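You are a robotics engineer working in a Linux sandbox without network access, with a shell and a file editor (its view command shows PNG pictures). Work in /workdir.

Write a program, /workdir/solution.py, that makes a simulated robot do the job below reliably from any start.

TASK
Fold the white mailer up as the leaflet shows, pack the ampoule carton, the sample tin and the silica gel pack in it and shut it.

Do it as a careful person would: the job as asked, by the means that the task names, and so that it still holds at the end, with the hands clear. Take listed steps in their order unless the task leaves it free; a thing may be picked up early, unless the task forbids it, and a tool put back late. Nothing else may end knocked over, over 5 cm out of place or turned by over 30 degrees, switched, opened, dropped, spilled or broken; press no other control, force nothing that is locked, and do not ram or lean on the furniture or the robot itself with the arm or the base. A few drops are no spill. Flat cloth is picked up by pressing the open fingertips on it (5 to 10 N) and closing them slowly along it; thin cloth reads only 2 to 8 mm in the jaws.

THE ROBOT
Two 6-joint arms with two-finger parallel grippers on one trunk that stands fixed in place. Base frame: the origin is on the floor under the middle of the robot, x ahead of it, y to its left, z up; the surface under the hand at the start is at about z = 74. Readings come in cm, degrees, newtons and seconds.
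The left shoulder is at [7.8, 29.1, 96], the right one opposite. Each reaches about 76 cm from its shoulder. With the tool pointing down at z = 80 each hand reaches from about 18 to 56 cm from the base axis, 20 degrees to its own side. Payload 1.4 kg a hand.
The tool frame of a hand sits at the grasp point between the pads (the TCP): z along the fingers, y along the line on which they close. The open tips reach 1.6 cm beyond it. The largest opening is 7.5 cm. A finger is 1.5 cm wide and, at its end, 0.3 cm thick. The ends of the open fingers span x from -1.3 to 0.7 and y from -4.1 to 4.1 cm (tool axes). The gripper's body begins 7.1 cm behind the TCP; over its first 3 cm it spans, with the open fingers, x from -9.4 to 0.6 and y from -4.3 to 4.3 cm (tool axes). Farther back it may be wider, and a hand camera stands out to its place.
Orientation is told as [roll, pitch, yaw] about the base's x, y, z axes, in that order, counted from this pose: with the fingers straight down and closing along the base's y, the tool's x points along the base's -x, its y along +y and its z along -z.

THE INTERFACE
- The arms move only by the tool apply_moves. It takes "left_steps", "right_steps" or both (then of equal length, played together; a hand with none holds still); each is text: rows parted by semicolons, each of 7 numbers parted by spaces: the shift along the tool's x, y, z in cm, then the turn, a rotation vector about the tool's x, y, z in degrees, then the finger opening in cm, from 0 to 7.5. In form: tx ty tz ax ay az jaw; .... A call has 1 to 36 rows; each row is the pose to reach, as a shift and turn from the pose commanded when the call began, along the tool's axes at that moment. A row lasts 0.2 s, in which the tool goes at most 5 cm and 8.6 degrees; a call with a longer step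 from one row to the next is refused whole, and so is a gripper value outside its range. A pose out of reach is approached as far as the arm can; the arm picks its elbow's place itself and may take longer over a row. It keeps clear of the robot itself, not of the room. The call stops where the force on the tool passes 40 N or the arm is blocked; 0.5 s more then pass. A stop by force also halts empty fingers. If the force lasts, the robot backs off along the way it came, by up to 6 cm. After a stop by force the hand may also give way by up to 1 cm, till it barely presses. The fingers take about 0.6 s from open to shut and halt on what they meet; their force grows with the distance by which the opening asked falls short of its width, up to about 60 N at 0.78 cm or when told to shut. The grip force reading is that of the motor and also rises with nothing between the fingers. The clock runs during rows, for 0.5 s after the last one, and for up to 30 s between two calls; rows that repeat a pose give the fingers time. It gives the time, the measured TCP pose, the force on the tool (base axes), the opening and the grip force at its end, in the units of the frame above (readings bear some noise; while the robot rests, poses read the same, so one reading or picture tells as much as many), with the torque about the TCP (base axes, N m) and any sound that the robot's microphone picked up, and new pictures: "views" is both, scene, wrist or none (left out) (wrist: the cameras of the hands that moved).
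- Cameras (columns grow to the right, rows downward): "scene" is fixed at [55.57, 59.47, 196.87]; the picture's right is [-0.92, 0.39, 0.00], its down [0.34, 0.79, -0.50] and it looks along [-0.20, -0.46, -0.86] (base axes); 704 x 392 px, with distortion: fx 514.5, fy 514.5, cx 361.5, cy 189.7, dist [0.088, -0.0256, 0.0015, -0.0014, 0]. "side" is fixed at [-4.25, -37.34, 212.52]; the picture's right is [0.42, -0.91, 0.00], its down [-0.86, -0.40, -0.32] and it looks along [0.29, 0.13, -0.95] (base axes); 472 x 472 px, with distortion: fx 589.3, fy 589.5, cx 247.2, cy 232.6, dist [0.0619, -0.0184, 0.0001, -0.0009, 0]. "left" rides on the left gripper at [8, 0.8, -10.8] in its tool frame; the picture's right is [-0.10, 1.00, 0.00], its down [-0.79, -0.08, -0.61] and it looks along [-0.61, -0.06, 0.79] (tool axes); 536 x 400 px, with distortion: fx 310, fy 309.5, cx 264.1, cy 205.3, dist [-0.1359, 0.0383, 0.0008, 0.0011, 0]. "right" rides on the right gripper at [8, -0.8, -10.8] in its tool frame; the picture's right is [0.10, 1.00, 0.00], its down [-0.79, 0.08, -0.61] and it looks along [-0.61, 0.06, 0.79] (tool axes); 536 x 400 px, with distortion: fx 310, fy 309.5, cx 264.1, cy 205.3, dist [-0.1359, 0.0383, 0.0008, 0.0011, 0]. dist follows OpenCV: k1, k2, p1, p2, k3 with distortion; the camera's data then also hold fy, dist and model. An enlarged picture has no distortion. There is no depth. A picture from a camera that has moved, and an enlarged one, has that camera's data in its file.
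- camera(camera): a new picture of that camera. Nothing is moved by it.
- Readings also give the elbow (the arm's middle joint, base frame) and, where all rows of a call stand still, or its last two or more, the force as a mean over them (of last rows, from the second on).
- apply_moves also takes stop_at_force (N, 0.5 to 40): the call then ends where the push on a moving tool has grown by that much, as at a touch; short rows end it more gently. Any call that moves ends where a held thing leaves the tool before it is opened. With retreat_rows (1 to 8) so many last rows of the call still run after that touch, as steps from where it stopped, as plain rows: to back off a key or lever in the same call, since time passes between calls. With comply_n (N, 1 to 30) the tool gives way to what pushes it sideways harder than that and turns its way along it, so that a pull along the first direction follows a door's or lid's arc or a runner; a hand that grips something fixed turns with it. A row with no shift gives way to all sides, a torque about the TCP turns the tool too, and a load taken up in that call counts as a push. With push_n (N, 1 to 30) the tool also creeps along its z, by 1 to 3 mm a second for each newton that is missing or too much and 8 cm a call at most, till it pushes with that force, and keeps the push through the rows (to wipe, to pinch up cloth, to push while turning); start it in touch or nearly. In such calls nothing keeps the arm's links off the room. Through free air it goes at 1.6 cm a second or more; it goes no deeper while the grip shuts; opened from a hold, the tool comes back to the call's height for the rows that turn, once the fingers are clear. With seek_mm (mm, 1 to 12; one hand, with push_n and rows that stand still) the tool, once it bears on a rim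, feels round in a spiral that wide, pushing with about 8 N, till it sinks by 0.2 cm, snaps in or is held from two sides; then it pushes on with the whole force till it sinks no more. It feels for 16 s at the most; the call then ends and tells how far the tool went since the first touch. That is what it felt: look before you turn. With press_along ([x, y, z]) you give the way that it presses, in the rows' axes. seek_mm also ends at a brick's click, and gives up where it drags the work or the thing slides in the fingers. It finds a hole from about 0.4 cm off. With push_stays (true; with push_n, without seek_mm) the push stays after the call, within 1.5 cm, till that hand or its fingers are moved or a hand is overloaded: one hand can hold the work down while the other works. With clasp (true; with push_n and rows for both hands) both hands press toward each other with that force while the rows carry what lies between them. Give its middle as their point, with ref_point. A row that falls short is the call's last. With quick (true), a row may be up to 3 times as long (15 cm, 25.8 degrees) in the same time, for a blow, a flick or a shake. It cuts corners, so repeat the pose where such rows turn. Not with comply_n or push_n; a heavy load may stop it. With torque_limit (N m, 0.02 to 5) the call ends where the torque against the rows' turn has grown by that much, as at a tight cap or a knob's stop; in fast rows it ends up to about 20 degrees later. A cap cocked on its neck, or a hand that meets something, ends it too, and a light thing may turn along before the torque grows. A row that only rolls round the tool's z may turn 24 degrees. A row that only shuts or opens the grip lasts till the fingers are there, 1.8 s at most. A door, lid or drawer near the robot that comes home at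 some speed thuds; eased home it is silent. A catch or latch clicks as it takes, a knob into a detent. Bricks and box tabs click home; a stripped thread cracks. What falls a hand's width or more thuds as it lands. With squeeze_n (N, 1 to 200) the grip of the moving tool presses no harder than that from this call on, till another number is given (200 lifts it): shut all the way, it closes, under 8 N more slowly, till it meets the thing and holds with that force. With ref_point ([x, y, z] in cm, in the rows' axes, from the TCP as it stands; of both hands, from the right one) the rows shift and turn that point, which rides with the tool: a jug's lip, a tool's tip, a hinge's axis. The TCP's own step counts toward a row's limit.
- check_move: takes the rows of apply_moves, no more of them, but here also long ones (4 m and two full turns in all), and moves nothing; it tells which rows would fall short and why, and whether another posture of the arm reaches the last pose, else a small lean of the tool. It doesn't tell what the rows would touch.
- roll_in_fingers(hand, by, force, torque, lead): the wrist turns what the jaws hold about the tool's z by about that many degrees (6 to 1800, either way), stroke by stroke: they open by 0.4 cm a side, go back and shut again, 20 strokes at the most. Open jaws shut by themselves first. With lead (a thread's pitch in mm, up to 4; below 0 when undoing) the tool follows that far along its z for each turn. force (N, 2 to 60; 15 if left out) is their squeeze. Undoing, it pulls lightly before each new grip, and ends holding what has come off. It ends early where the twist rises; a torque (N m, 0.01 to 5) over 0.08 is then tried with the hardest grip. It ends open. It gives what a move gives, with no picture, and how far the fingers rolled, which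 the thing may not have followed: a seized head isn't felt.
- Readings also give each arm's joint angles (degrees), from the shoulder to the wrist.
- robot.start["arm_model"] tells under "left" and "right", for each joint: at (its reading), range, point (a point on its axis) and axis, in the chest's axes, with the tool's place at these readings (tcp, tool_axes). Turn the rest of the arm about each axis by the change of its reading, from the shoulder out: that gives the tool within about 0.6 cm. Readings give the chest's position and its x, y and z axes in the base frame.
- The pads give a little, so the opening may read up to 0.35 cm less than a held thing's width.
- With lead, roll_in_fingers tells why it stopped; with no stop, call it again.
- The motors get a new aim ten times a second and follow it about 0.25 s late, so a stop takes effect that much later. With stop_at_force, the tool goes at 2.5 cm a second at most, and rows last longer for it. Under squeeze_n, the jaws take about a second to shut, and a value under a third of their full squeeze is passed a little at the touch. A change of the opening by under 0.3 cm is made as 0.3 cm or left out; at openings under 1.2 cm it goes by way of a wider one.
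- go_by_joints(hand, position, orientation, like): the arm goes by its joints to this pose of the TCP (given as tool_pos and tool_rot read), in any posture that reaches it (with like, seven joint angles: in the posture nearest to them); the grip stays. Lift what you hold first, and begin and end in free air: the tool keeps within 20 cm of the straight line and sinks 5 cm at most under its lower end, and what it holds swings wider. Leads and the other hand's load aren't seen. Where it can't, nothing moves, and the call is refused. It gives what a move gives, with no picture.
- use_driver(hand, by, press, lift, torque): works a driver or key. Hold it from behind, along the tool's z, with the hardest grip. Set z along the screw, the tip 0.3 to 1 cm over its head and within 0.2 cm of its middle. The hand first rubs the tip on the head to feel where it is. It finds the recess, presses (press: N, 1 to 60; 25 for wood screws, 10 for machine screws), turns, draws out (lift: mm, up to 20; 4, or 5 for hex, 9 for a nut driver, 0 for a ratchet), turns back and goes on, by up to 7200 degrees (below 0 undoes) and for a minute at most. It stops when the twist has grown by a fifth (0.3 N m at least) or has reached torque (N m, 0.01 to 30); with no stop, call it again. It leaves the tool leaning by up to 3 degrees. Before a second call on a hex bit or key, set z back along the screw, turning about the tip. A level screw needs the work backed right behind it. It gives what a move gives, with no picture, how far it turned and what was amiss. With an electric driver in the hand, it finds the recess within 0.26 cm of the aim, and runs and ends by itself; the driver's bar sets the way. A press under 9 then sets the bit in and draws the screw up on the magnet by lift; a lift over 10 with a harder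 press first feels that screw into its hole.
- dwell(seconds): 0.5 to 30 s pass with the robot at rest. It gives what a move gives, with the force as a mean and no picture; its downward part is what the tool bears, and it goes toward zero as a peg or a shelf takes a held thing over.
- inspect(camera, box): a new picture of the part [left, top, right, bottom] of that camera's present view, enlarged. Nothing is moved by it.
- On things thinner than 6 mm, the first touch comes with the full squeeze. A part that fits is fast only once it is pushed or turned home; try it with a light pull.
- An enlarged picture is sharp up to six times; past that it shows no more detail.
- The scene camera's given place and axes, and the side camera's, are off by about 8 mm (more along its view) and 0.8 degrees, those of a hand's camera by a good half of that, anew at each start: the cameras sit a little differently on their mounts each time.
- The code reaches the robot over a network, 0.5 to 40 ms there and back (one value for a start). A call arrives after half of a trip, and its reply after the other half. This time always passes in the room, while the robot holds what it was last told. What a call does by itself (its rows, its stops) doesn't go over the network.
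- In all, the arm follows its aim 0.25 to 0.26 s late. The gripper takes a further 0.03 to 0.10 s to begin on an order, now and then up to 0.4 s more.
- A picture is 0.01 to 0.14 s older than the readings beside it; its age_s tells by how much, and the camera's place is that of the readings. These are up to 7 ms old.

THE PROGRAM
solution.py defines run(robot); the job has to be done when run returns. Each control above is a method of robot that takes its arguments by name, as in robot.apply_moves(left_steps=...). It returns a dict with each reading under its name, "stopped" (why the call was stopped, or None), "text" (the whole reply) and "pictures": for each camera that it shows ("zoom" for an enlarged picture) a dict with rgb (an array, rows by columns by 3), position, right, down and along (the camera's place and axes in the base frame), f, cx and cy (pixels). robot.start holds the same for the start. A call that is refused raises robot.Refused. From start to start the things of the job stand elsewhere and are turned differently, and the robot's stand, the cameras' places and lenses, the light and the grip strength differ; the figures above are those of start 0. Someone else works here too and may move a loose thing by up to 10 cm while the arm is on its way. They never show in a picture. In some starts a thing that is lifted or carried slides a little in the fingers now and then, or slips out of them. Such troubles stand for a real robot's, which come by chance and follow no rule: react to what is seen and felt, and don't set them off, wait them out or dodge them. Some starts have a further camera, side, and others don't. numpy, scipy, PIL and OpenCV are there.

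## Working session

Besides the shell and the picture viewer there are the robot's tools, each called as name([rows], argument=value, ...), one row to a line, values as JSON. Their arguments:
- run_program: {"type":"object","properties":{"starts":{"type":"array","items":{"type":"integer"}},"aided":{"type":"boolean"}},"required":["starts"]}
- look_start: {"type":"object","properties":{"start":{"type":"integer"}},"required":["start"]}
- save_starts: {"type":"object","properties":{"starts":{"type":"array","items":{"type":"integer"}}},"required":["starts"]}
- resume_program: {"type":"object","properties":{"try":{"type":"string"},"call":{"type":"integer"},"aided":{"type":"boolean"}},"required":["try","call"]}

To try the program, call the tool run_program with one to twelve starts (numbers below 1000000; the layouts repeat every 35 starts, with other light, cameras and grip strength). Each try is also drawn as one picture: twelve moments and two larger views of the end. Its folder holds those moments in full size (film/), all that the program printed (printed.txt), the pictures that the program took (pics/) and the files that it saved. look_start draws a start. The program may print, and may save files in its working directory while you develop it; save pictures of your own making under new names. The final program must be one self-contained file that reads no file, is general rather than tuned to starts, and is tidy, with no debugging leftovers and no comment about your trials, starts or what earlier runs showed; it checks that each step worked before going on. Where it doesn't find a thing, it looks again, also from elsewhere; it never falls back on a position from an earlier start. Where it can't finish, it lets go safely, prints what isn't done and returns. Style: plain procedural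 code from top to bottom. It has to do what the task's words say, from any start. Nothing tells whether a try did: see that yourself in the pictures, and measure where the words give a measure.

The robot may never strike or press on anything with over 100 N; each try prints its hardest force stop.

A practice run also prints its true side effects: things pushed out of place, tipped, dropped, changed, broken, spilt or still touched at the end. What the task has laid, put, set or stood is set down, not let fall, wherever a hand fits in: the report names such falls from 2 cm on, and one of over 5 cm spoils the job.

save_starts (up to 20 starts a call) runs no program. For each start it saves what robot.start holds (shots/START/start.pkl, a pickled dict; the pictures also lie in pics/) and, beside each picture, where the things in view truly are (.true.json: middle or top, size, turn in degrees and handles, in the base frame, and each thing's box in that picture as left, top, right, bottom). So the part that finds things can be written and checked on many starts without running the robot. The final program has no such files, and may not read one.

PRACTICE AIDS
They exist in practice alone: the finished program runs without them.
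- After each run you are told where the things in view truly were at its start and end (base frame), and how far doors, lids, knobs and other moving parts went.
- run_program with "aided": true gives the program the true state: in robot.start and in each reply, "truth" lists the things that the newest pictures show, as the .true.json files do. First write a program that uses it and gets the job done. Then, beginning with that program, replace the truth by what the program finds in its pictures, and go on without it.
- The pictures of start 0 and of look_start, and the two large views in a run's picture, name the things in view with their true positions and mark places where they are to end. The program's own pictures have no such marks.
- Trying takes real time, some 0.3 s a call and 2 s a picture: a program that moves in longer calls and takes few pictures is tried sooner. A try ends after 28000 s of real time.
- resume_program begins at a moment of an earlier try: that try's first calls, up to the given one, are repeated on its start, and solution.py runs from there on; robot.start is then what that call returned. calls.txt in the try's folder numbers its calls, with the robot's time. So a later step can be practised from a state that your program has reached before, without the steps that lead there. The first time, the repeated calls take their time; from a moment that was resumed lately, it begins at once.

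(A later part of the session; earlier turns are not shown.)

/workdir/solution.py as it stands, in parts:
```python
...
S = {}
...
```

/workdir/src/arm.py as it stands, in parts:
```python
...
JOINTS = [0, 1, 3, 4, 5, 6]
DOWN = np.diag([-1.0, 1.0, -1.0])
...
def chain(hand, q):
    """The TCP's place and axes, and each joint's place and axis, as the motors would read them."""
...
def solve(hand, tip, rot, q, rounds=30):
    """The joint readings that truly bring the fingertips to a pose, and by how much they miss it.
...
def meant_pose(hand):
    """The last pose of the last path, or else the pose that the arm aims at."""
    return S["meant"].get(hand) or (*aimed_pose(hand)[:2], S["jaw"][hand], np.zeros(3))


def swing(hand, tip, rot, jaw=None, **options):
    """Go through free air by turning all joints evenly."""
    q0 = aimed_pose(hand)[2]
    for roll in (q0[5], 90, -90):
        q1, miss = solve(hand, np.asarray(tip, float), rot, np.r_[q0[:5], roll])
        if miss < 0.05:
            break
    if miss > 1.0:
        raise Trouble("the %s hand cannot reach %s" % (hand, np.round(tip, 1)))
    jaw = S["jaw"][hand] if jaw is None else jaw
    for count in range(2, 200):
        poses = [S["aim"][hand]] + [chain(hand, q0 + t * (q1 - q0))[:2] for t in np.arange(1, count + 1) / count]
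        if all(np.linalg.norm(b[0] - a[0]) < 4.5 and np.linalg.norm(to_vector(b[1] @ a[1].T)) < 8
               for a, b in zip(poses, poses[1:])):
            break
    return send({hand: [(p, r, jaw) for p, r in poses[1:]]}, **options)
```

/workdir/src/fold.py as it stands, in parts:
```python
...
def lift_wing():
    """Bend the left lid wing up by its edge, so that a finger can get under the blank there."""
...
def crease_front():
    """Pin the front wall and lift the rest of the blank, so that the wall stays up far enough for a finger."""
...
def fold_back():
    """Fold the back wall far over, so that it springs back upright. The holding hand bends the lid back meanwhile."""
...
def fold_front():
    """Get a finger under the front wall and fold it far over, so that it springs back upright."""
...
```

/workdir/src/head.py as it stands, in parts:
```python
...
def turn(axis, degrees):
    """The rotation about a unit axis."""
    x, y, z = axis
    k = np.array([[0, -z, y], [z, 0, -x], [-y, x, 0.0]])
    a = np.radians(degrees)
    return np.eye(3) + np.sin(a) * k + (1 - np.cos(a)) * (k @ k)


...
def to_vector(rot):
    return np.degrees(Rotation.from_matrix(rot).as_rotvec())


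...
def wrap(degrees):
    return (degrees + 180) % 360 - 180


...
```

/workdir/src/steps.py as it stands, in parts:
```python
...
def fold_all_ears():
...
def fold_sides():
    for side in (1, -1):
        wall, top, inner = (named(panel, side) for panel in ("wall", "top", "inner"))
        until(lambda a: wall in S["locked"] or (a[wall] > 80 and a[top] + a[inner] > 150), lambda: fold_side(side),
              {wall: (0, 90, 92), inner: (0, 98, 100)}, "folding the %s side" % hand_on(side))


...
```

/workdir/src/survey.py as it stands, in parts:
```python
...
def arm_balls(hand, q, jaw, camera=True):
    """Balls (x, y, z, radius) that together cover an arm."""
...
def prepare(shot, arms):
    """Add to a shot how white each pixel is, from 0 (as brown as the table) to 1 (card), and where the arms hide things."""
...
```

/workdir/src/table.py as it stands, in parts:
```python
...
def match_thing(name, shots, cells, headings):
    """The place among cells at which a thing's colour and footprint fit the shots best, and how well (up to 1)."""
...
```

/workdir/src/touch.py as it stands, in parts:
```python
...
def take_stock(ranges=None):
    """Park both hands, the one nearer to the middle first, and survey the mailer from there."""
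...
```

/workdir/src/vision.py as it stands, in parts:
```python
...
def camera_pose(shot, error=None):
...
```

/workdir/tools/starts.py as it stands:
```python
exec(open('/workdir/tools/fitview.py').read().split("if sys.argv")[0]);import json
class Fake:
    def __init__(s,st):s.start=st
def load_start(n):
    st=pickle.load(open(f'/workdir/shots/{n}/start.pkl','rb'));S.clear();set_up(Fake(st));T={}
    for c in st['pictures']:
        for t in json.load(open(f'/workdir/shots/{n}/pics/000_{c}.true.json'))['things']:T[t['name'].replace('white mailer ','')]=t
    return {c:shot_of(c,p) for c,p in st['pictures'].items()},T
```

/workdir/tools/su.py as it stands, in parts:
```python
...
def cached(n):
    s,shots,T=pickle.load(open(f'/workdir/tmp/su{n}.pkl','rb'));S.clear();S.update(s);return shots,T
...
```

View /workdir/tmp/a.png

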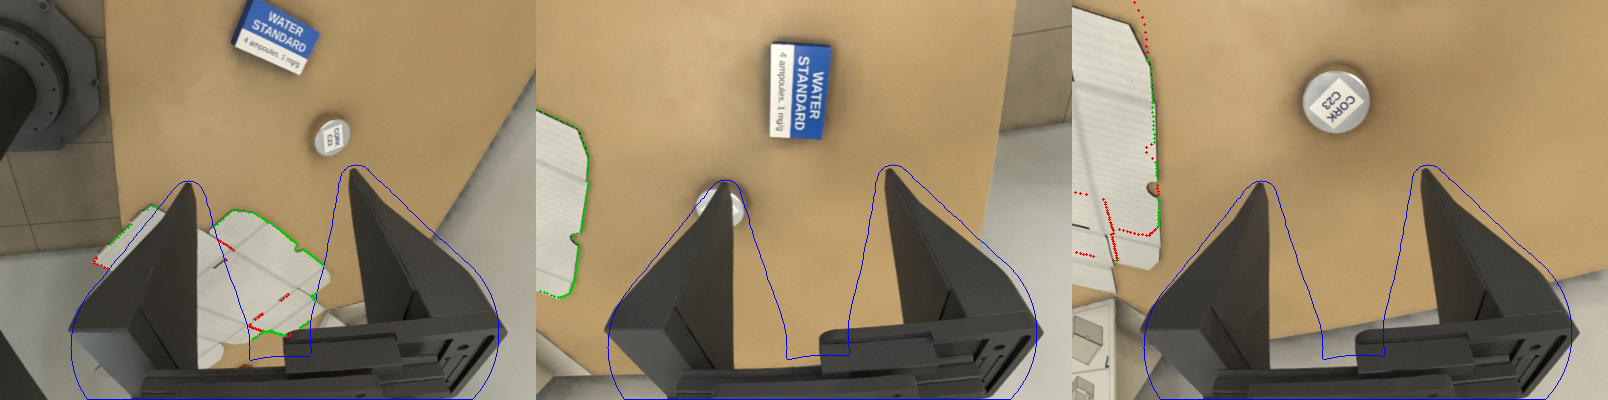

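```bash
cd /workdir; cat > tmp/s5.py <<'E'
exec(open('/workdir/tools/su.py').read())
for n in (10,4,6,25,20):
  shots,T=cached(n)
  for i in (13,14):
    s=shots[i];print(n,i,s['q'],round(s['load'],1),s['torques'],s['mount'][0],to_vector(s['mount'][1]),)
print(S['arm']['left']['limits'].T)
E
python3 tmp/s5.py; cat runs/097_start10/pics/029_left.json
```

```text
10 13 [ 6.7 40.8 72.5 66.1 89.8  0.1] 0.0 [ 0.   10.49  5.16  0.29  0.   -0.  ] [  7.87   0.77 -10.75] [-28.39 -31.23  91.8 ]
10 14 [16.8 65.3 26.5 76.4 89.9  0.2] 0.0 [ 0.   12.83  5.43  0.59  0.   -0.  ] [  7.9    0.8  -10.78] [-28.34 -31.26  91.82]
4 13 [-24.3  24.8  97.5  57.3  90.    0.1] 0.0 [ 0.    8.39  4.97  0.28 -0.   -0.  ] [  7.86   0.77 -10.78] [-28.41 -31.45  91.69]
4 14 [-10.7  69.1  19.2  80.4  90.   -0.2] 0.0 [ 0.   12.96  5.35  0.58 -0.   -0.  ] [  7.91   0.79 -10.75] [-28.43 -31.38  91.67]
6 13 [  8.5   1.5 127.4  50.4  89.7  -0.1] 0.0 [0.   4.98 4.77 0.29 0.   0.  ] [  8.08   0.79 -10.79] [-28.31 -31.27  91.85]
6 14 [ 5.6 59.1 38.  76.1 89.8  0. ] 0.0 [ 0.   12.36  5.37  0.46  0.    0.  ] [  8.04   0.78 -10.77] [-28.34 -31.34  91.82]
25 13 [15.4 33.8 83.8 61.9 89.9  0.2] 0.0 [ 0.    9.62  5.08  0.28  0.   -0.  ] [  7.97   0.84 -10.78] [-28.43 -31.22  91.75]
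25 14 [17.1 46.3 62.9 48.  89.9  0.1] 0.0 [ 0.   11.69  5.79  0.87  0.   -0.  ] [  7.92   0.81 -10.78] [-28.55 -31.41  91.82]
20 13 [ 23.1  10.9 115.6  52.7  89.7   0.4] 0.0 [0.   6.39 4.85 0.29 0.   0.  ] [  8.08   0.84 -10.78] [-28.58 -31.24  91.72]
20 14 [13.6 48.6 58.8 71.5 90.  -0.2] 0.0 [ 0.   11.35  5.23  0.3  -0.   -0.  ] [  8.08   0.84 -10.78] [-28.61 -31.31  91.8 ]
[[-148.  -88.    2.  -88.    2. -118.]
 [ 173.  118.  175.   88.  178.  118.]]
```

```bash
cd /workdir; cat > solution.py <<'E'
import cv2,numpy as np
def run(robot):
    ims=[]
    for k in range(3):
        r=robot.camera(camera='left');p=r['pictures']['left'];ims.append(p['rgb']);print(p['position'],p['along'],r.get('left_joint angles'),[t['centre'] for t in r.get('truth',[]) if 'centre' in t and ('tin' in t['name'] or t['name']=='white mailer')])
        r=robot.dwell(seconds=.5);print(r['left_joint angles'],r['left_contact_force'])
    cv2.imwrite('three.png',np.hstack(ims)[...,::-1])
E
```

```text
(no output)
```

resume_program(try="097_start10", call=25, aided=true)

```text
start 10: the program ran to its end; ended at 27 s after 6 calls; force stops 0; side effects: none; picture: runs/098_start10/film.png
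truly, at the start (base frame, cm): white mailer middle [46.7, -12.4, 74.1], turned 138.0 degrees; ampoule carton middle [44.2, 25.3, 74.8], turned -15.0 degrees; white mailer inside top [46.5, -12.7, 74.3], turned 138.0 degrees; sample tin middle [53.2, 15.8, 74.8], turned -66.0 degrees; silica gel pack middle [50.9, -43.1, 74.8], turned 45.0 degrees; white mailer right inner wall middle [32.1, 0.8, 74.1], turned to 0.0 degrees (shut 90.0, open 0.0); white mailer back wall middle [40.6, -19.2, 74.1], turned to -0.0 degrees (shut 90.0, open 0.0); white mailer lid middle [34.6, -25.9, 74.1], turned to -0.0 degrees (shut 90.0, open 0.0); white mailer right back ear middle [32.1, -11.3, 74.1], turned to 0.0 degrees (shut 90.0, open 0.0); white mailer right lid wing middle [26.7, -18.8, 74.1], turned to 0.0 degrees (shut 90.0, open 0.0); white mailer right wall top middle [34.7, -1.6, 74.1], turned to -0.0 degrees (shut 90.0, open 0.0); white mailer right outer wall middle [37.4, -4.0, 74.1], turned to -0.0 degrees (shut 90.0, open 0.0); white mailer tuck flap middle [28.9, -32.3, 74.1], turned to -0.0 degrees (shut 90.0, open 0.0); white mailer left lid wing middle [42.5, -33.0, 74.1], turned to 0.0 degrees (shut 90.0, open 0.0); white mailer right front ear middle [44.1, 2.1, 74.1], turned to -0.0 degrees (shut 90.0, open 0.0); white mailer left back ear middle [49.4, -26.9, 74.1], turned to 0.0 degrees (shut 90.0, open 0.0)
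truly, at the end (base frame, cm): white mailer middle [46.7, -12.4, 74.1], turned 138.0 degrees; ampoule carton middle [44.2, 25.3, 74.8], turned -15.0 degrees; white mailer inside top [46.5, -12.7, 74.3], turned 138.0 degrees; sample tin middle [53.2, 15.8, 74.8], turned -66.0 degrees; silica gel pack middle [50.9, -43.1, 74.8], turned 45.0 degrees; white mailer right front ear middle [44.1, 2.1, 74.1], turned to -0.0 degrees (shut 90.0, open 0.0); white mailer front wall middle [52.8, -5.6, 74.1], turned to 0.0 degrees (shut 90.0, open 0.0); white mailer tuck flap middle [28.9, -32.3, 74.1], turned to -0.0 degrees (shut 90.0, open 0.0); white mailer lid middle [34.6, -25.9, 74.1], turned to -0.0 degrees (shut 90.0, open 0.0); white mailer right lid wing middle [26.7, -18.8, 74.1], turned to 0.0 degrees (shut 90.0, open 0.0); white mailer right outer wall middle [37.4, -4.0, 74.1], turned to -0.0 degrees (shut 90.0, open 0.0); white mailer right wall top middle [34.7, -1.6, 74.1], turned to -0.0 degrees (shut 90.0, open 0.0); white mailer right inner wall middle [32.1, 0.8, 74.1], turned to 0.0 degrees (shut 90.0, open 0.0); white mailer back wall middle [40.6, -19.2, 74.1], turned to -0.0 degrees (shut 90.0, open 0.0); white mailer left lid wing middle [42.5, -33.0, 74.1], turned to 0.0 degrees (shut 90.0, open 0.0); white mailer right back ear middle [32.1, -11.3, 74.1], turned to 0.0 degrees (shut 90.0, open 0.0)
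truly, parts that move: white mailer right inner wall turns from 90 (shut) to 0 (open) degrees: 0 at the start, 0 to 0 on the way, 0 at the end; white mailer back wall turns from 90 (shut) to 0 (open) degrees: -0 at the start, -0 to -0 on the way, -0 at the end; white mailer lid turns from 90 (shut) to 0 (open) degrees: -0 at the start, -0 to -0 on the way, -0 at the end; white mailer right back ear turns from 90 (shut) to 0 (open) degrees: 0 at the start, 0 to 0 on the way, 0 at the end; white mailer right lid wing turns from 90 (shut) to 0 (open) degrees: 0 at the start, 0 to 0 on the way, 0 at the end; white mailer right wall top turns from 90 (shut) to 0 (open) degrees: -0 at the start, -0 to -0 on the way, -0 at the end; white mailer right outer wall turns from 90 (shut) to 0 (open) degrees: -0 at the start, -0 to -0 on the way, -0 at the end; white mailer tuck flap turns from 90 (shut) to 0 (open) degrees: -0 at the start, -0 to -0 on the way, -0 at the end
[45.76 18.76 96.78] [ 0.707  -0.2755 -0.6512] None [[46.7, -12.4, 74.1], [53.2, 15.8, 74.8]]
[16.8, 65.0, 0.0, 26.9, 76.5, 89.9, 0.2] [-2.5, 0.7, -0.3]
[45.67 18.79 96.87] [ 0.7046 -0.2754 -0.654 ] None [[46.7, -12.4, 74.1], [53.2, 15.8, 74.8]]
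[16.8, 65.0, 0.0, 26.9, 76.5, 89.9, 0.2] [-2.9, 0.7, -0.3]
[45.67 18.79 96.88] [ 0.7048 -0.2754 -0.6538] None [[46.7, -12.4, 74.1], [53.2, 15.8, 74.8]]
[16.8, 65.0, 0.0, 26.8, 76.5, 89.9, 0.2] [-3.1, 1.2, -0.2]
```

```bash
cd /workdir; python3 -c "
import cv2,numpy as np
a=cv2.imread('runs/098_start10/three.png');b=cv2.imread('runs/097_start10/pics/029_left.png');cv2.imwrite('tmp/a.png',cv2.resize(np.hstack([b,a]),None,fx=.7,fy=.7))"
```

```text
(no output)
```

View /workdir/tmp/a.png

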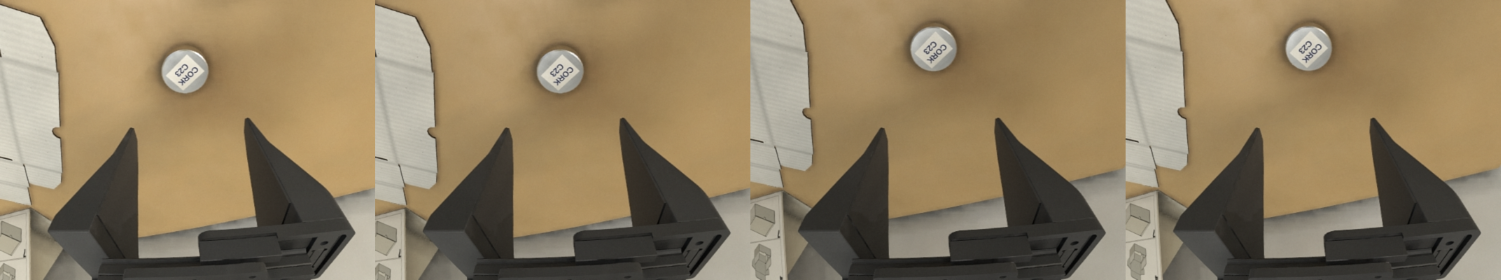

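```bash
cd /workdir; cat > tmp/s5.py <<'E'
exec(open('/workdir/tools/su.py').read())
shots,T=cached(10);s=shots[14];s['rgb']=cv2.imread('runs/098_start10/three.png')[:,-536:,::-1].copy();s['q']=np.array([16.8,65,26.8,76.5,89.9,.2]);s['pose']=camera_pose(s);s['arms']['left']=(s['q'],7.5);prepare(s,s['arms'])
S['things']={};print(match_thing('tin',[s],np.array([55,15])+.1*np.dstack(np.mgrid[-50:50,-50:50]),np.zeros(1)),S['error']['left'])
for n in (8,4,10,13,20,25,6,9):
    shots,T=cached(n);print(n,S['error']['left'][:12],S['error']['right'][:12])
E
python3 tmp/s5.py
```

```text
(array([53.9, 14.6,  0. ]), np.float32(0.9326256)) [-0.01 -0.25 -0.01  2.24 -0.53  0.53  0.    0.01  0.04  0.57  0.14  0.    0.77 -0.41 -0.35 -0.04 -0.55  0.    0.19 -0.31  0.02 -0.07  0.4   0.23]
8 [ 0.09 -0.14  0.05 -1.1  -0.99  2.31  0.    0.02  0.05  0.55  0.13 -0.  ] [ 0.1  -0.36 -0.16  0.07  1.21 -2.78  0.    0.01  0.02  0.58  0.14 -0.  ]
4 [ 0.04 -0.21 -0.25 -3.58 -0.75 -0.94  0.    0.03 -0.    0.54  0.15 -0.  ] [ 0.11 -0.14 -0.22 -2.04 -1.37  2.24  0.    0.02  0.    0.56  0.16 -0.  ]
10 [-0.01 -0.25 -0.01  2.24 -0.53  0.53  0.    0.01  0.04  0.57  0.14  0.  ] [-0.04 -0.36 -0.16 -3.16  0.03  4.27  0.    0.    0.02  0.62  0.14  0.  ]
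13 [ 0.27 -0.16 -0.04 -2.12  1.25 -1.52  0.    0.02  0.04  0.58  0.13  0.  ] [ 0.11 -0.37 -0.13 -1.18 -0.05  1.45  0.   -0.    0.02  0.6   0.14  0.  ]
20 [ 0.07 -0.26 -0.06  2.68 -1.57 -0.04  0.    0.02  0.05  0.63  0.13 -0.  ] [ 0.1  -0.03  0.07  3.65  1.19 -0.03  0.    0.04  0.1   0.7   0.14 -0.  ]
25 [-0.01 -0.27 -0.15  0.71 -0.65 -1.96  0.    0.01  0.02  0.59  0.14  0.  ] [-0.05 -0.07 -0.03  1.13 -1.31 -0.29  0.    0.03  0.06  0.66  0.14 -0.  ]
6 [ 0.18 -0.16 -0.15 -3.15  0.81  1.17  0.    0.02  0.02  0.54  0.15 -0.  ] [ 0.   -0.39  0.17 -1.03 -1.85 -0.95  0.    0.    0.09  0.59  0.13  0.  ]
9 [ 0.25 -0.25 -0.15  0.94  0.15  1.81  0.    0.03  0.04  0.62  0.16  0.  ] [ 0.24 -0.18 -0.14  0.44  0.71 -1.98  0.    0.02  0.03  0.63  0.15  0.  ]
```

```bash
cd /workdir; python3 - <<'E'
p='/workdir/src/arm.py';s=open(p).read()
s=s.replace('''    """Go through free air by turning all joints evenly."""''','''    """Go through free air by turning all joints evenly, and let the arm settle."""''').replace("for p, r in poses[1:]]}, **options)","for p, r in poses[1:] + poses[-1:] * 2]}, **options)")
open(p,'w').write(s)
E
cat > tmp/s6.py <<'E'
exec(open('/workdir/tools/starts.py').read())
TN={'carton':'ampoule carton','tin':'sample tin','gel pack':'silica gel pack'}
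def feas(hand,p,h,lean,bank=0):
    R=turn(Z,h)@turn(X,bank)@turn(Y,-lean)@DOWN;b=S['arm'][hand]['points'][0];az=np.degrees(np.arctan2(p[1]-b[1],p[0]-b[0]))
    for z in (74.4,83):
        q,m=solve(hand,np.r_[p[:2],z],R,np.array([-az,40,80,40,90,np.clip(wrap(h-az),-100,100)]))
        if m>.05:return False
        B_=arm_balls(hand,q,7.5)
        if ((B_[:,0]-B_[:,3]<15.5)&(B_[:,2]-B_[:,3]<86)).any():return False
    return True
for n in range(35):
    sh,T=load_start(n);o=[]
    for name in THINGS:
        if TN[name] not in T:o.append('?');continue
        t=T[TN[name]];p=np.array(t['centre']);hand='right' if name[0]=='g' else 'left';b=S['arm'][hand]['points'][0];az=np.degrees(np.arctan2(p[1]-b[1],p[0]-b[0]))
        h0=az if name=='tin' else t['yaw']+90*(name[0]=='g');rel=(h0-az+90)%180-90
        o.append('r%2d rel%4d '%(np.linalg.norm((p-b)[:2]),rel)+''.join('x' if feas(hand,p,az+rel,l) else '.' for l in (5,10,15,20,25,30,35,40,45)))
    print(n,' | '.join(o))
E
time python3 tmp/s6.py
```

```text
0 r28 rel  51 xxxxxxxxx | r23 rel  74 xxxxxxxxx | r50 rel   0 xxxxxxxxx
1 r41 rel   8 xxxxxxxxx | r48 rel  21 xxxxxxxxx | r53 rel   0 ..xxxxxxx
2 r35 rel  -4 xxxxxxxxx | r45 rel  36 xxxxxxxxx | r32 rel   0 xxxxxxxxx
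3 r52 rel  54 ..xxxxxxx | r47 rel  17 xxxxxxxxx | r30 rel   0 xxxxxxxxx
4 r30 rel  51 xxxxxxxxx | r39 rel -82 xxxxxxxxx | r50 rel   0 xxxxxxxxx
5 r21 rel  16 ......... | r21 rel -69 xxxxxxxxx | r30 rel   0 xxxxxxxxx
6 r19 rel -14 ......... | r20 rel -14 ......... | r46 rel   0 xxxxxxxxx
7 r48 rel -69 xxxxxxxxx | r28 rel -36 xxxxxxxxx | r35 rel   0 xxxxxxxxx
8 r53 rel  80 .......xx | r40 rel -89 ......... | r40 rel   0 xxxxxxxxx
9 r61 rel -44 .......xx | r30 rel   8 xxxxxxxxx | r40 rel   0 xxxxxxxxx
10 r38 rel  -8 xxxxxxxxx | r46 rel -28 xxxxxxxxx | r49 rel   0 xxxxxxxxx
11 r19 rel  38 ......... | r25 rel  79 xxxxxxxxx | r36 rel   0 xxxxxxxxx
12 r35 rel -14 xxxxxxxxx | r27 rel   4 xx....... | r49 rel   0 xxxxxxxxx
13 r30 rel  55 xxxxxxxxx | r36 rel  77 xxxxxxxxx | r42 rel   0 xxxxxxxxx
14 r26 rel -86 xxxxxxxxx | r41 rel  58 xxxxxxxxx | r41 rel   0 xxxxxxxxx
15 r31 rel -34 xxxxxxxxx | r35 rel -68 xxxxxxxxx | r43 rel   0 xxxxxxxxx
16 r34 rel  22 xxxxxxxxx | r24 rel  -9 xx....... | r23 rel   0 x........
17 r18 rel  35 ......... | r26 rel  -4 xxxx..... | r31 rel   0 xxxxxxxxx
18 r28 rel   8 xxxxxxxxx | r32 rel  31 xxxxxxxxx | r20 rel   0 .........
19 r24 rel  -7 xx....... | r32 rel -10 xxxxxxxxx | r52 rel   0 ..xxxxxxx
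20 r23 rel  45 x........ | r29 rel  70 xxxxxxxxx | r41 rel   0 xxxxxxxxx
21 r32 rel -20 xxxxxxxxx | r36 rel -87 ......... | r58 rel   0 ....xxxxx
22 r23 rel  34 x........ | r41 rel -45 xxxxxxxxx | r57 rel   0 ....xxxxx
23 r18 rel -43 ......... | r22 rel -24 xx....... | r43 rel   0 xxxxxxxxx
24 r22 rel  81 xxxxxxxxx | r25 rel  29 xxxxxxxxx | r33 rel   0 xxxxxxxxx
25 r35 rel -56 xxxxxxxxx | r42 rel -10 xxxxxxxxx | r57 rel   0 ....xxxxx
26 r35 rel -83 xxxxxxxxx | r33 rel -41 xxxxxxxxx | r23 rel   0 .........
27 r46 rel -17 xxxxxxxxx | r27 rel   8 xxxxxxx.. | r37 rel   0 xxxxxxxxx
28 r40 rel  26 xxxxxxxxx | r24 rel  30 xx....... | r24 rel   0 .........
29 r33 rel  65 xxxxxxxxx | r33 rel -51 xxxxxxxxx | r24 rel   0 xx.......
30 r30 rel -83 xxxxxxxxx | r22 rel -45 xx....... | r43 rel   0 xxxxxxxxx
31 r21 rel -42 x........ | r28 rel   3 xxx...... | r43 rel   0 xxxxxxxxx
32 r36 rel  60 xxxxxxxxx | r38 rel  -1 xxxxxxxxx | r48 rel   0 xxxxxxxxx
33 r33 rel -54 xxxxxxxxx | r45 rel  28 xxxxxxxxx | r29 rel   0 xxxxxxxxx
34 r56 rel   5 ...xxxxxx | r28 rel -71 xxxxxxxxx | r44 rel   0 xxxxxxxxx
real	0m13.933s
user	0m13.841s
sys	0m0.147s
```

```bash
cd /workdir; grep -h "drag want" runs/09[0-6]*/detail.txt runs/08*/detail.txt | sort -u | cut -c10-170 | head -50
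```

```text
 [  2.68   2.63 -12.63] got [ 1.8   1.5  -8.13] tips [2.35 2.21] -11.320516408706482 [[-2.1, 0.1, 5.0], [-0.2, -2.2, 4.3]]
 [  2.69   2.61 -12.68] got [ 1.9   1.6  -8.13] tips [2.37 2.19] -11.094775410913073 [[-3.0, 0.0, 3.8], [-2.3, -3.2, 3.4]]
 [  2.73   2.93 -17.95] got [  2.     1.9  -11.57] tips [2.51 2.56] -15.312784420502211 [[-0.7, -0.7, 5.8], [0.1, -2.9, 4.2]]
 [  2.78   2.91 -17.96] got [  2.     1.9  -11.85] tips [2.58 2.59] -16.06191931669339 [[-3.3, 1.1, 3.0], [-1.2, -2.4, 3.9]]
 [  2.85   2.9  -17.83] got [  2.     1.9  -11.85] tips [2.59 2.5 ] -15.657858641326072 [[-2.0, -0.3, 4.0], [-0.3, -2.1, 2.9]]
 [  3.2    1.22 -12.77] got [ 2.    0.7  -6.84] tips [2.78 0.98] -11.307143668157892 [[-2.2, 0.9, 3.1], [-2.1, -2.0, 3.8]]
 [  3.33   1.57 -17.97] got [ 2.1   0.9  -9.66] tips [2.96 1.39] -15.38752053288367 [[-4.2, 1.7, 4.9], [-1.0, -2.5, 6.5]]
 [  7.    -1.72 -14.55] got [ 4.7  -1.1  -6.86] tips [ 6.36 -1.57] -13.74095913582957 [[-3.9, -0.3, 4.8], [-2.8, -0.1, 5.9]]
 [  7.    -1.72 -14.71] got [ 5.   -1.2  -7.78] tips [ 6.38 -1.57] -13.592754856929815 [[-2.6, 0.4, 4.8], [-3.1, -0.2, 5.1]]
 [  7.    -1.73 -14.71] got [ 4.9  -1.1  -6.86] tips [ 6.38 -1.58] -13.6486431132343 [[-2.3, -0.2, 3.2], [-2.5, -0.4, 4.6]]
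 [ 0.31 -0.06  3.21] got [0. 0. 0.] tips [ 0.04 -0.15] 0.754405016528878 [[2.1, -0.1, 6.5], [-3.1, -1.0, 5.5]]
 [ 0.36  0.28 -2.76] got [ 0.   0.  -0.1] tips [0.09 0.21] -0.8373297939921684 [[-3.7, 0.5, 5.5], [-0.9, -1.2, 5.0]]
 [ 0.36  0.28 -2.76] got [0. 0. 0.] tips [0.08 0.22] -0.940042971945303 [[-4.4, -1.1, 5.1], [-1.4, -1.6, 6.0]]
 [ 0.36  0.28 -3.13] got [ 0.    0.   -0.27] tips [0.04 0.19] -0.7323635525751797 [[-4.9, 0.7, 6.5], [0.4, -1.5, 5.0]]
 [ 0.44 -0.06  3.58] got [0. 0. 0.] tips [ 0.06 -0.13] 0.7531685996952007 [[0.9, -0.7, 5.4], [-2.0, -0.2, 5.9]]
 [ 0.44 -0.06  3.58] got [0.1  0.   0.28] tips [ 0.07 -0.16] 0.7474789977966907 [[1.9, -1.1, 6.6], [-3.7, -1.2, 5.4]]
 [ 0.44 -0.06  3.95] got [0.   0.   0.27] tips [ 0.11 -0.19] 0.981703725415386 [[-1.2, 1.0, 3.6], [-4.5, -0.5, 5.9]]
 [ 0.44 -0.06  3.95] got [0. 0. 0.] tips [ 0.04 -0.2 ] 0.7955029391132626 [[2.0, 0.7, 7.2], [-4.7, -0.8, 5.0]]
 [ 0.5   0.28 -3.13] got [0.1 0.  0. ] tips [0.09 0.19] -0.759244399578435 [[-4.0, 0.3, 5.0], [-2.2, -1.7, 6.8]]
 [ 0.5   0.28 -3.5 ] got [ 0.    0.   -0.27] tips [0.1  0.21] -0.8583701565375605 [[-3.8, 0.3, 4.0], [-1.5, -0.4, 5.3]]
 [ 0.5   0.28 -3.5 ] got [0. 0. 0.] tips [0.07 0.17] -0.8052112014899109 [[-4.3, 1.0, 5.0], [0.0, -1.3, 6.0]]
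 [ 0.5   0.28 -3.54] got [ 0.    0.   -0.03] tips [0.08 0.19] -0.9627107965359585 [[-5.1, 0.8, 4.2], [-0.7, -0.4, 5.7]]
 [ 0.58 -0.2   4.7 ] got [ 0.1  -0.1   0.55] tips [ 0.15 -0.22] 1.4523224526686533 [[2.4, 0.4, 6.3], [-2.6, -0.2, 3.9]]
 [ 2.7  -0.41 -5.08] got [ 1.5  -0.2  -2.13] tips [ 2.15 -0.35] -4.760141054909283 [[-3.4, 1.6, 2.9], [-3.5, -0.1, 4.4]]
 [ 2.84 -0.55 -6.82] got [ 1.5  -0.3  -3.05] tips [ 2.18 -0.39] -5.590684376250351 [[-1.9, 0.5, 4.1], [-3.1, 0.1, 4.2]]
 [ 3.16 -0.56 -6.72] got [ 1.8  -0.3  -3.05] tips [ 2.46 -0.46] -5.681082432699085 [[-3.0, 1.6, 3.9], [-3.8, -1.3, 5.7]]
 [ 5.3  -0.6  16.01] got [ 3.5  -0.3   8.38] tips [ 4.68 -0.57] 14.467835626724806 [[-1.9, 1.0, 2.9], [-2.5, -1.1, 3.7]]
 [ 7.   -0.84 16.6 ] got [ 4.   -0.5   6.94] tips [ 6.29 -0.85] 15.317243546412556 [[-2.4, 0.6, 4.1], [-3.4, -0.6, 2.6]]
 [-0.25  0.04  8.69] got [0.   0.   0.65] tips [-0.05 -0.1 ] 1.527195266439648 [[4.3, 0.0, 4.8], [-3.6, -0.9, 4.7]]
 [-0.32  0.04  8.55] got [0.   0.   0.93] tips [-0.06 -0.08] 1.6293410248849938 [[3.3, 0.2, 4.3], [-3.0, 0.1, 5.9]]
 [-0.37  0.06  8.04] got [-0.1   0.    0.66] tips [-0.11 -0.07] 1.2968216488395683 [[3.8, -0.8, 5.4], [-3.7, -1.4, 5.9]]
 [-1.32 -1.52 -2.21] got [-0.4  -0.5  -0.93] tips [-0.47 -0.77] -0.1510177350823625 [[0.6, 2.8, 3.8], [2.1, 2.9, 6.8]]
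 [-3.76 -3.93 30.  ] got [-2.5 -2.5 19.8] tips [-3.14 -3.64] 25.87089229573067 [[2.2, 0.6, 5.3], [-1.1, 1.0, 3.1]]
```

```bash
cd /workdir; cat tools/dry2.py tmp/d5.py; head -c 1500 tools/dry.py; grep -h "^[0-9]* " runs/096_start40/detail.txt | cut -c1-90
```

```text
exec(open('/workdir/tools/dry.py').read())
class Rep(dict):
    def __missing__(s,k): return .6 if 'width' in k else 0
S['reply']=Rep();S.update(clicks=0,seated={},angles=dict.fromkeys(PANELS,0.))
def survey(ranges=None): S['angles'].update({k:v[1] for k,v in (ranges or {}).items()})
_swing=swing
def swing(hand,p,R,jaw=None,**k):
    import inspect,io,contextlib
    D['all']=cloud(S['angles']);b=io.StringIO()
    with contextlib.redirect_stdout(b):_swing(hand,p,R,jaw)
    if b.getvalue():print('/'.join(f.function for f in inspect.stack()[1:4]),b.getvalue().split(' ',2)[2].strip())
def start(box):
    S['box']=np.array(box,float);D['cl']=cloud({},skip=[n for n in PANELS if n!='base']);D['cl']=(D['cl'][0]-50*Z,D['cl'][1]);D['thr']=0
    for s in(-1,1):put(hand_on(s),W(18*s,-4,16),att(165,26,0,s),7.5)

def gap():
    b=[arm_balls(h,ik(h,*D['pose'][h][:2])[0],D['pose'][h][2]) for h in HANDS]
    return (np.linalg.norm(b[0][:,None,:3]-b[1][:,:3],axis=2)-b[0][:,None,3]-b[1][:,3]).min()
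def _wrap(f):
    def g(*a,**k):
        import inspect
        f(*a,**k);d=gap()
        if d<D.get('gap',0):print('   ARMS %.1f'%d,[(x.function,x.lineno) for x in inspect.stack()[1:3]])
    return g
move=_wrap(move);swing=_wrap(swing)
def until(done,step,ranges,what,tries=3): step();take_stock(ranges)
exec(open('/workdir/tools/dry2.py').read())
start([38.3,0,-85.5]);D['thr']=-9;fold_walls();S['box']=np.array([40,-.7,-99.]);fold_all_ears();fold_sides();shut()
exec(open('/workdir/tools/plan.py').read())
D={'ang':{},'skip':(),'pose':{},'n':0}
def state(ang,skip=()): D['ang']=dict(ang);D['skip']=skip;D['cl']=cloud(ang,skip=('base',)+tuple(skip));D['all']=cloud(ang)
def put(hand,p,R,j=0): D['pose'][hand]=(p,R,j,np.zeros(3))
def meant_pose(hand): return D['pose'][hand]
def tip_pose(hand): return D['pose'][hand][:2]
def force(hand): return np.array([0,0,18.])
def move(paths,step=2.5,**k):
    import inspect
    for hand,path in paths.items():
        worst=[];other=D['pose'].get(HANDS[hand=='left'])
        for pose in path:
            pose=(np.asarray(pose[0],float),*pose[1:],np.zeros(3))[:4];last=D['pose'].get(hand,pose)
            v=to_vector(pose[1]@last[1].T);n=int(max(np.linalg.norm(pose[0]-last[0])/1.2,np.linalg.norm(v)/8,0))+1;w=[]
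            for t in np.arange(1,n+1)/n:
                w.append(score(hand,last[0]+t*(pose[0]-last[0]),from_vector(t*v)@last[1],last[2]+t*(pose[2]-last[2]),D['cl'],other and other[:3]))
            worst.append(min(w));D['pose'][hand]=pose
        f=inspect.stack()[1]
        bad=[(i,w) for i,w in enumerate(worst) if w[0]<D.get('thr',.3)]
        if bad:print(f.function,f.lineno,hand[0],'/%d'%len(worst),' '.join('%d:%.1f(%s)'%(i,*w) for i,w in bad))
def swing(hand,p,R,jaw=None,**k):
    import inspect
    last=D['pose'].get(hand);jaw=(last[2] if last else 0) if jaw is None else jaw
    if last is not None:
        q0=ik(hand,last[0],last[1])[0];q1,m,_=ik(hand,np.asarray(p,float),R);w=[];other=D['p1 st_place t60 [ 38.5   0.2 -88.1] 758/834   [0.05 0.06 0.08] {} 0
2 hold/lift_wing t62 [ 38.5   0.2 -88.1] 621/672   [0.05 0.07 0.09] {} 0
3 hold/lift_wing t66 [ 38.5   0.2 -88.1] 548/598   [0.05 0.07 0.1 ] {} 0
4 fold_walls t96 [ 38.6   0.2 -88.1] 776/840 WL29  [0.05 0.06 0.09] {} 0
5 hold/crease_front t98 [ 38.6   0.2 -88.2] 633/689   [0.05 0.07 0.09] {} 0
6 hold/crease_front t103 [ 38.5   0.2 -88.2] 529/573   [0.05 0.07 0.09] {} 0
7 fold_walls t129 [ 38.7  -0.3 -90.8] 758/833 F15  [0.05 0.06 0.09] {'F': 16} 0
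8 hold/fold_back t132 [ 38.7  -0.4 -90.8] 676/762   [0.05 0.07 0.1 ] {'F': 16} 0
9 hold/fold_back t136 [ 38.7  -0.3 -90.8] 605/694   [0.05 0.07 0.11] {'F': 16} 0
10 fold_walls t176 [ 39.2  -1.  -96. ] 600/722 B88 l-32 beL-31 beR-42  [0.06 0.07 0.15] {'
11 hold/fold_front t180 [ 39.2  -1.  -96. ] 476/598   [0.07 0.07 0.18] {'l': -32, 'B': 88,
12 hold/fold_front t186 [ 39.2  -1.  -96. ] 415/475   [0.09 0.08 0.23] {'B': 88, 'beR': -4
13 fold_front/fold_walls t195 [ 39.9  -0.9 -99.2] 280/349 F64  [0.08 0.08 0.22] {'F': 64, 
14 fold_walls t216 [  40.    -0.8 -100.3] 590/713 F89 feL-36 feR-37  [0.07 0.07 0.15] {'fe
15 hold/pin_base t219 [  40.    -0.9 -100.2] 477/621   [0.08 0.08 0.2 ] {'l': -33, 'B': 86
16 hold/pin_base t224 [  40.    -0.9 -100.1] 383/445   [0.09 0.08 0.27] {'B': 86, 'beR': -
17 fold_all_ears t270 [  40.    -0.8 -100.2] 533/736 F81 B82 feL80 beL78  [0.06 0.08 0.15]
18 hold/pin_base t274 [  40.    -0.7 -100.2] 558/751   [0.05 0.07 0.1 ] {'feL': 79, 'WL': 
19 hold/pin_base t279 [  40.    -0.7 -100.2] 423/553  ERR [-0.   0.3  0.3]  [0.07 0.09 0.1
20 fold_all_ears t328 [  40.1   -0.8 -100. ] 500/741 F78 B71 feR80 beR80  [0.07 0.08 0.18]
21 hold/pin_base t332 [  40.    -0.8 -100.2] 490/700   [0.05 0.07 0.1 ] {'feL': 79, 'beL':
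22 hold/pin_base t337 [  40.1   -0.7 -100. ] 413/603  ERR [0.  0.3 0.5]  [0.07 0.08 0.19] 
23 fold_all_ears t368 [  39.9   -0.6 -101. ] 437/706 F88 B81 ERR [0.1 0.3 0.8]  [0.07 0.08
24 pinch/raise_side t370 [  39.8   -0.6 -101.4] 430/648  ERR [-0.   0.4 -0.2]  [0.05 0.08 
25 raise_side/fold_side t374 [  39.8   -0.6 -101.2] 340/565  ERR [0.  0.3 0.5]  [0.06 0.09
26 raise_side/fold_side t385 [  39.6    0.2 -100.4] 349/719 OR6  [0.06 0.09 0.11] {'F': 79
27 raise_side/fold_side t394 [  39.6    0.2 -100.5] 353/618 OR92 feR90(true 100) beR92(tru
28 fold_sides t435 [  40.4    0.6 -100.1] 402/753 OR90 IR97  [0.07 0.08 0.2 ] {'TR': 81, '
29 pinch/raise_side t436 [ 40.7   0.5 -99.3] 338/589  ERR [0.4 0.1 1.4]  [0.1  0.1  0.28] 
30 raise_side/fold_side t440 [  40.7    0.3 -100.1] 286/532   [0.07 0.1  0.22] {'F': 88, '
31 raise_side/fold_side t450 [  40.6    0.  -100.7] 263/602 OL6  [0.09 0.1  0.27] {'F': 88
32 raise_side/fold_side t458 [  40.6    0.1 -100.6] 253/491 OL91  [0.1  0.09 0.31] {'IL': 
33 fold_sides t482 [ 40.5  -0.2 -99.8] 410/713 OL90 IL97  [0.08 0.07 0.27] {'TR': 81, 'TL'
34 pinch/hold_tray t484 [  40.4   -0.  -100.6] 316/604  ERR [-0.1  0.4  0.1]  [0.08 0.08 0
35 hold_tray/shut_lid t492 [ 35.5  -0.2 -93.8] 207/470   [0.06 0.09 0.31] {'F': 90, 'feR':
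36 stand_lid/shut_lid t507 [ 35.5  -0.2 -93.8] 207/470  FAILED [0.06 0.09 0.31] {'F': 90, 
37 shut t522 [ 35.6  -0.3 -92.6] 326/660 l0  [0.07 0.07 0.32] {'WL': 29, 'TR': 81, 'TL': 8
38 pinch/hold_tray t525 [ 35.8  -0.3 -91.6] 274/562  ERR [0.1 0.3 2.1] l0(true -6)  [0.09 
39 hold_tray/shut_lid t532 [ 35.1  -0.2 -92.6] 219/464  l-1(true -7)  [0.07 0.07 0.31] {'f
40 stand_lid/shut_lid t538 [ 35.2   0.  -92.7] 171/279  l-1(true -7)  [0.15 0.11 0.56] {'f
41 shut_lid/shut t554 [ 35.2  -0.3 -92.8] 190/388  ERR [-0.   0.3  0.5]  [0.09 0.09 0.38] 
42 shut_lid/shut t572 [ 35.2  -0.5 -91.5] 259/385 WR95 ERR [-0.1  0.3  0. ]  [0.08 0.09 0.
43 shut_lid/shut t585 [ 35.   -0.7 -92.4] 204/279 t126  [0.09 0.08 0.37] {'WL': 172, 't': 
44 shut_lid/shut t595 [ 35.5  -0.8 -94.7] 165/272 WL115 WL115(true 138)  [0.11 0.08 0.58] 
45 shut t620 [ 35.1  -0.6 -88.1] 539/767 l86  [0.07 0.07 0.23] {'TL': 83, 'TR': 81, 'feR':
```

```bash
cd /workdir; cat > tools/reach.py <<'E'
exec(open('/workdir/tools/starts.py').read())
import collections
Q={};M=collections.defaultdict(float);_solve=solve
def solve(hand,tip,rot,q,rounds=30):
    q,m=_solve(hand,tip,rot,q,rounds);f=sys._getframe(1);names=[]
    while f and len(names)<3:
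        if f.f_code.co_name not in('move','swing','shift','<listcomp>','<lambda>','until','set_jaw','press','let_up'):names.append(f.f_code.co_name+':%d'%f.f_lineno*(not names))
        f=f.f_back
    Q['last']=(hand,q,m,'/'.join(n for n in names[:2]))
    if sys._getframe(1).f_code.co_name=='move':M[Q['last'][3]+hand[0]]=max(M[Q['last'][3]+hand[0]],m);Q[hand]=q;return q,0
    if m<.05:Q[hand]=q
    return q,m
_swing=swing
def swing(hand,tip,rot,jaw=None,**k):
    try:_swing(hand,tip,rot,jaw)
    except Trouble:pass
    h,q,m,who=Q['last'];Q[hand]=q;S['aim'][hand]=chain(hand,q)[:2];S['meant'].pop(hand,None);M[who+hand[0]]=max(M[who+hand[0]],m)
def read_joints(hand): return Q[hand]
def send(rows,**k):
    for h,p in rows.items():S['aim'][h],S['jaw'][h]=p[-1][:2],p[-1][2];S['meant'].pop(h,None)
    return True
def tip_pose(h): return meant_pose(h)[:2]
def force(h): return np.array([0,0,18.])
def survey(ranges=None): S['angles'].update({k:v[1] for k,v in (ranges or {}).items()})
def until(done,step,ranges,what,tries=3): step();take_stock(ranges)
class Rep(dict):
    def __missing__(s,k): return .6 if 'width' in k else 0
def begin(box):
    load_start(0)
    for h in HANDS:Q[h]=np.array(S['reply'][h+'_joint angles'])[JOINTS]
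    S['reply']=Rep();S['box']=np.array(box,float);M.clear();take_stock()
def told(): return ' '.join('%s=%.1f'%kv for kv in M.items() if kv[1]>.15)
E
cat > tmp/r1.py <<'E'
exec(open('/workdir/tools/reach.py').read())
for x,y,a in eval(sys.argv[1]):
    begin((x,y,a));B0=S['box'].copy();A=S['angles']
    lift_wing();A['wing L']=28;take_stock();crease_front();A['front']=16;take_stock();S['box']=B0+(.3,-.4,-3);fold_back();A.update({'back':87,'lid':-33,'back ear L':-33,'back ear R':-42});take_stock()
    S['box']=B0+(.8,-1.1,-8);fold_front();A.update({'front':86,'front ear L':-33,'front ear R':-33});S['box']=B0+(1.6,-.9,-12);take_stock();fold_all_ears();fold_sides();print((x,y,a),told())
E
(python3 tmp/r1.py "[(38.3,0,-86),(40,0,-86),(41.5,0,-86),(38.3,-4,-86)]" & python3 tmp/r1.py "[(38.3,4,-86),(38.3,7,-86),(41.5,-3,-86),(41.5,0,-82)]"; wait)
```

```text
Traceback (most recent call last):
  File "/workdir/tmp/r1.py", line 3, in <module>
    begin((x,y,a));B0=S['box'].copy();A=S['angles']
    ~~~~~^^^^^^^^^
  File "<string>", line 29, in begin
  File "<string>", line 8, in load_start
  File "<string>", line 359, in shot_of
  File "<string>", line 18, in read_joints
KeyError: 'right'
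Traceback (most recent call last):
  File "/workdir/tmp/r1.py", line 3, in <module>
    begin((x,y,a));B0=S['box'].copy();A=S['angles']
    ~~~~~^^^^^^^^^
  File "<string>", line 29, in begin
  File "<string>", line 8, in load_start
  File "<string>", line 359, in shot_of
  File "<string>", line 18, in read_joints
KeyError: 'right'
```

```bash
cd /workdir; sed -i "s/^    load_start(0)/    Q.update({h:np.array([0,40,80,40,90,0.]) for h in HANDS});load_start(0)/" tools/reach.py
(python3 tmp/r1.py "[(38.3,0,-86),(40,0,-86),(41.5,0,-86),(38.3,-4,-86)]" & python3 tmp/r1.py "[(38.3,4,-86),(38.3,7,-86),(41.5,-3,-86),(41.5,0,-82)]"; wait)
```

```text
(38.3, 4, -86) fold_back:1193/<module>l=0.3 fold_back:1194/<module>l=0.3 fold_back:1198/<module>l=0.7 fold_back:1199/<module>l=0.7 fold_back:1200/<module>l=0.3
(38.3, 7, -86) fold_back:1193/<module>l=0.2 fold_back:1194/<module>l=0.2 fold_back:1198/<module>l=0.6 fold_back:1199/<module>l=0.7 fold_back:1200/<module>l=0.3 fold_ear:1253/fold_earsl=0.2 straighten_walls:1298/fold_all_earsr=0.3 straighten_walls:1299/fold_all_earsr=0.4 straighten_walls:1300/fold_all_earsr=0.2
(41.5, -3, -86) fold_back:1193/<module>l=0.9 fold_back:1194/<module>l=0.9 fold_back:1197/<module>l=0.6 fold_back:1198/<module>l=1.3 fold_back:1199/<module>l=1.3 fold_back:1200/<module>l=0.6 fold_ear:1253/fold_earsl=0.3 fold_ear:1254/fold_earsl=0.2
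(41.5, 0, -82) fold_back:1193/<module>l=0.6 fold_back:1194/<module>l=0.6 fold_back:1197/<module>l=0.3 fold_back:1198/<module>l=1.0 fold_back:1199/<module>l=0.9 fold_back:1200/<module>l=0.4 fold_ear:1254/fold_earsl=0.2 fold_ear:1255/fold_earsl=0.7
(38.3, 0, -86) fold_back:1193/<module>l=0.4 fold_back:1194/<module>l=0.4 fold_back:1198/<module>l=0.8 fold_back:1199/<module>l=0.7 fold_back:1200/<module>l=0.2
(40, 0, -86) fold_back:1193/<module>l=0.6 fold_back:1194/<module>l=0.6 fold_back:1197/<module>l=0.3 fold_back:1198/<module>l=1.0 fold_back:1199/<module>l=0.9 fold_back:1200/<module>l=0.4 fold_ear:1253/fold_earsl=0.2 fold_ear:1255/fold_earsl=0.8
(41.5, 0, -86) fold_back:1193/<module>l=0.8 fold_back:1194/<module>l=0.7 fold_back:1197/<module>l=0.5 fold_back:1198/<module>l=1.2 fold_back:1199/<module>l=1.1 fold_back:1200/<module>l=0.6 fold_ear:1253/fold_earsl=0.4 fold_ear:1254/fold_earsl=0.3
(38.3, -4, -86) fold_back:1193/<module>l=0.6 fold_back:1194/<module>l=0.5 fold_back:1197/<module>l=0.3 fold_back:1198/<module>l=1.0 fold_back:1199/<module>l=0.9 fold_back:1200/<module>l=0.3
```

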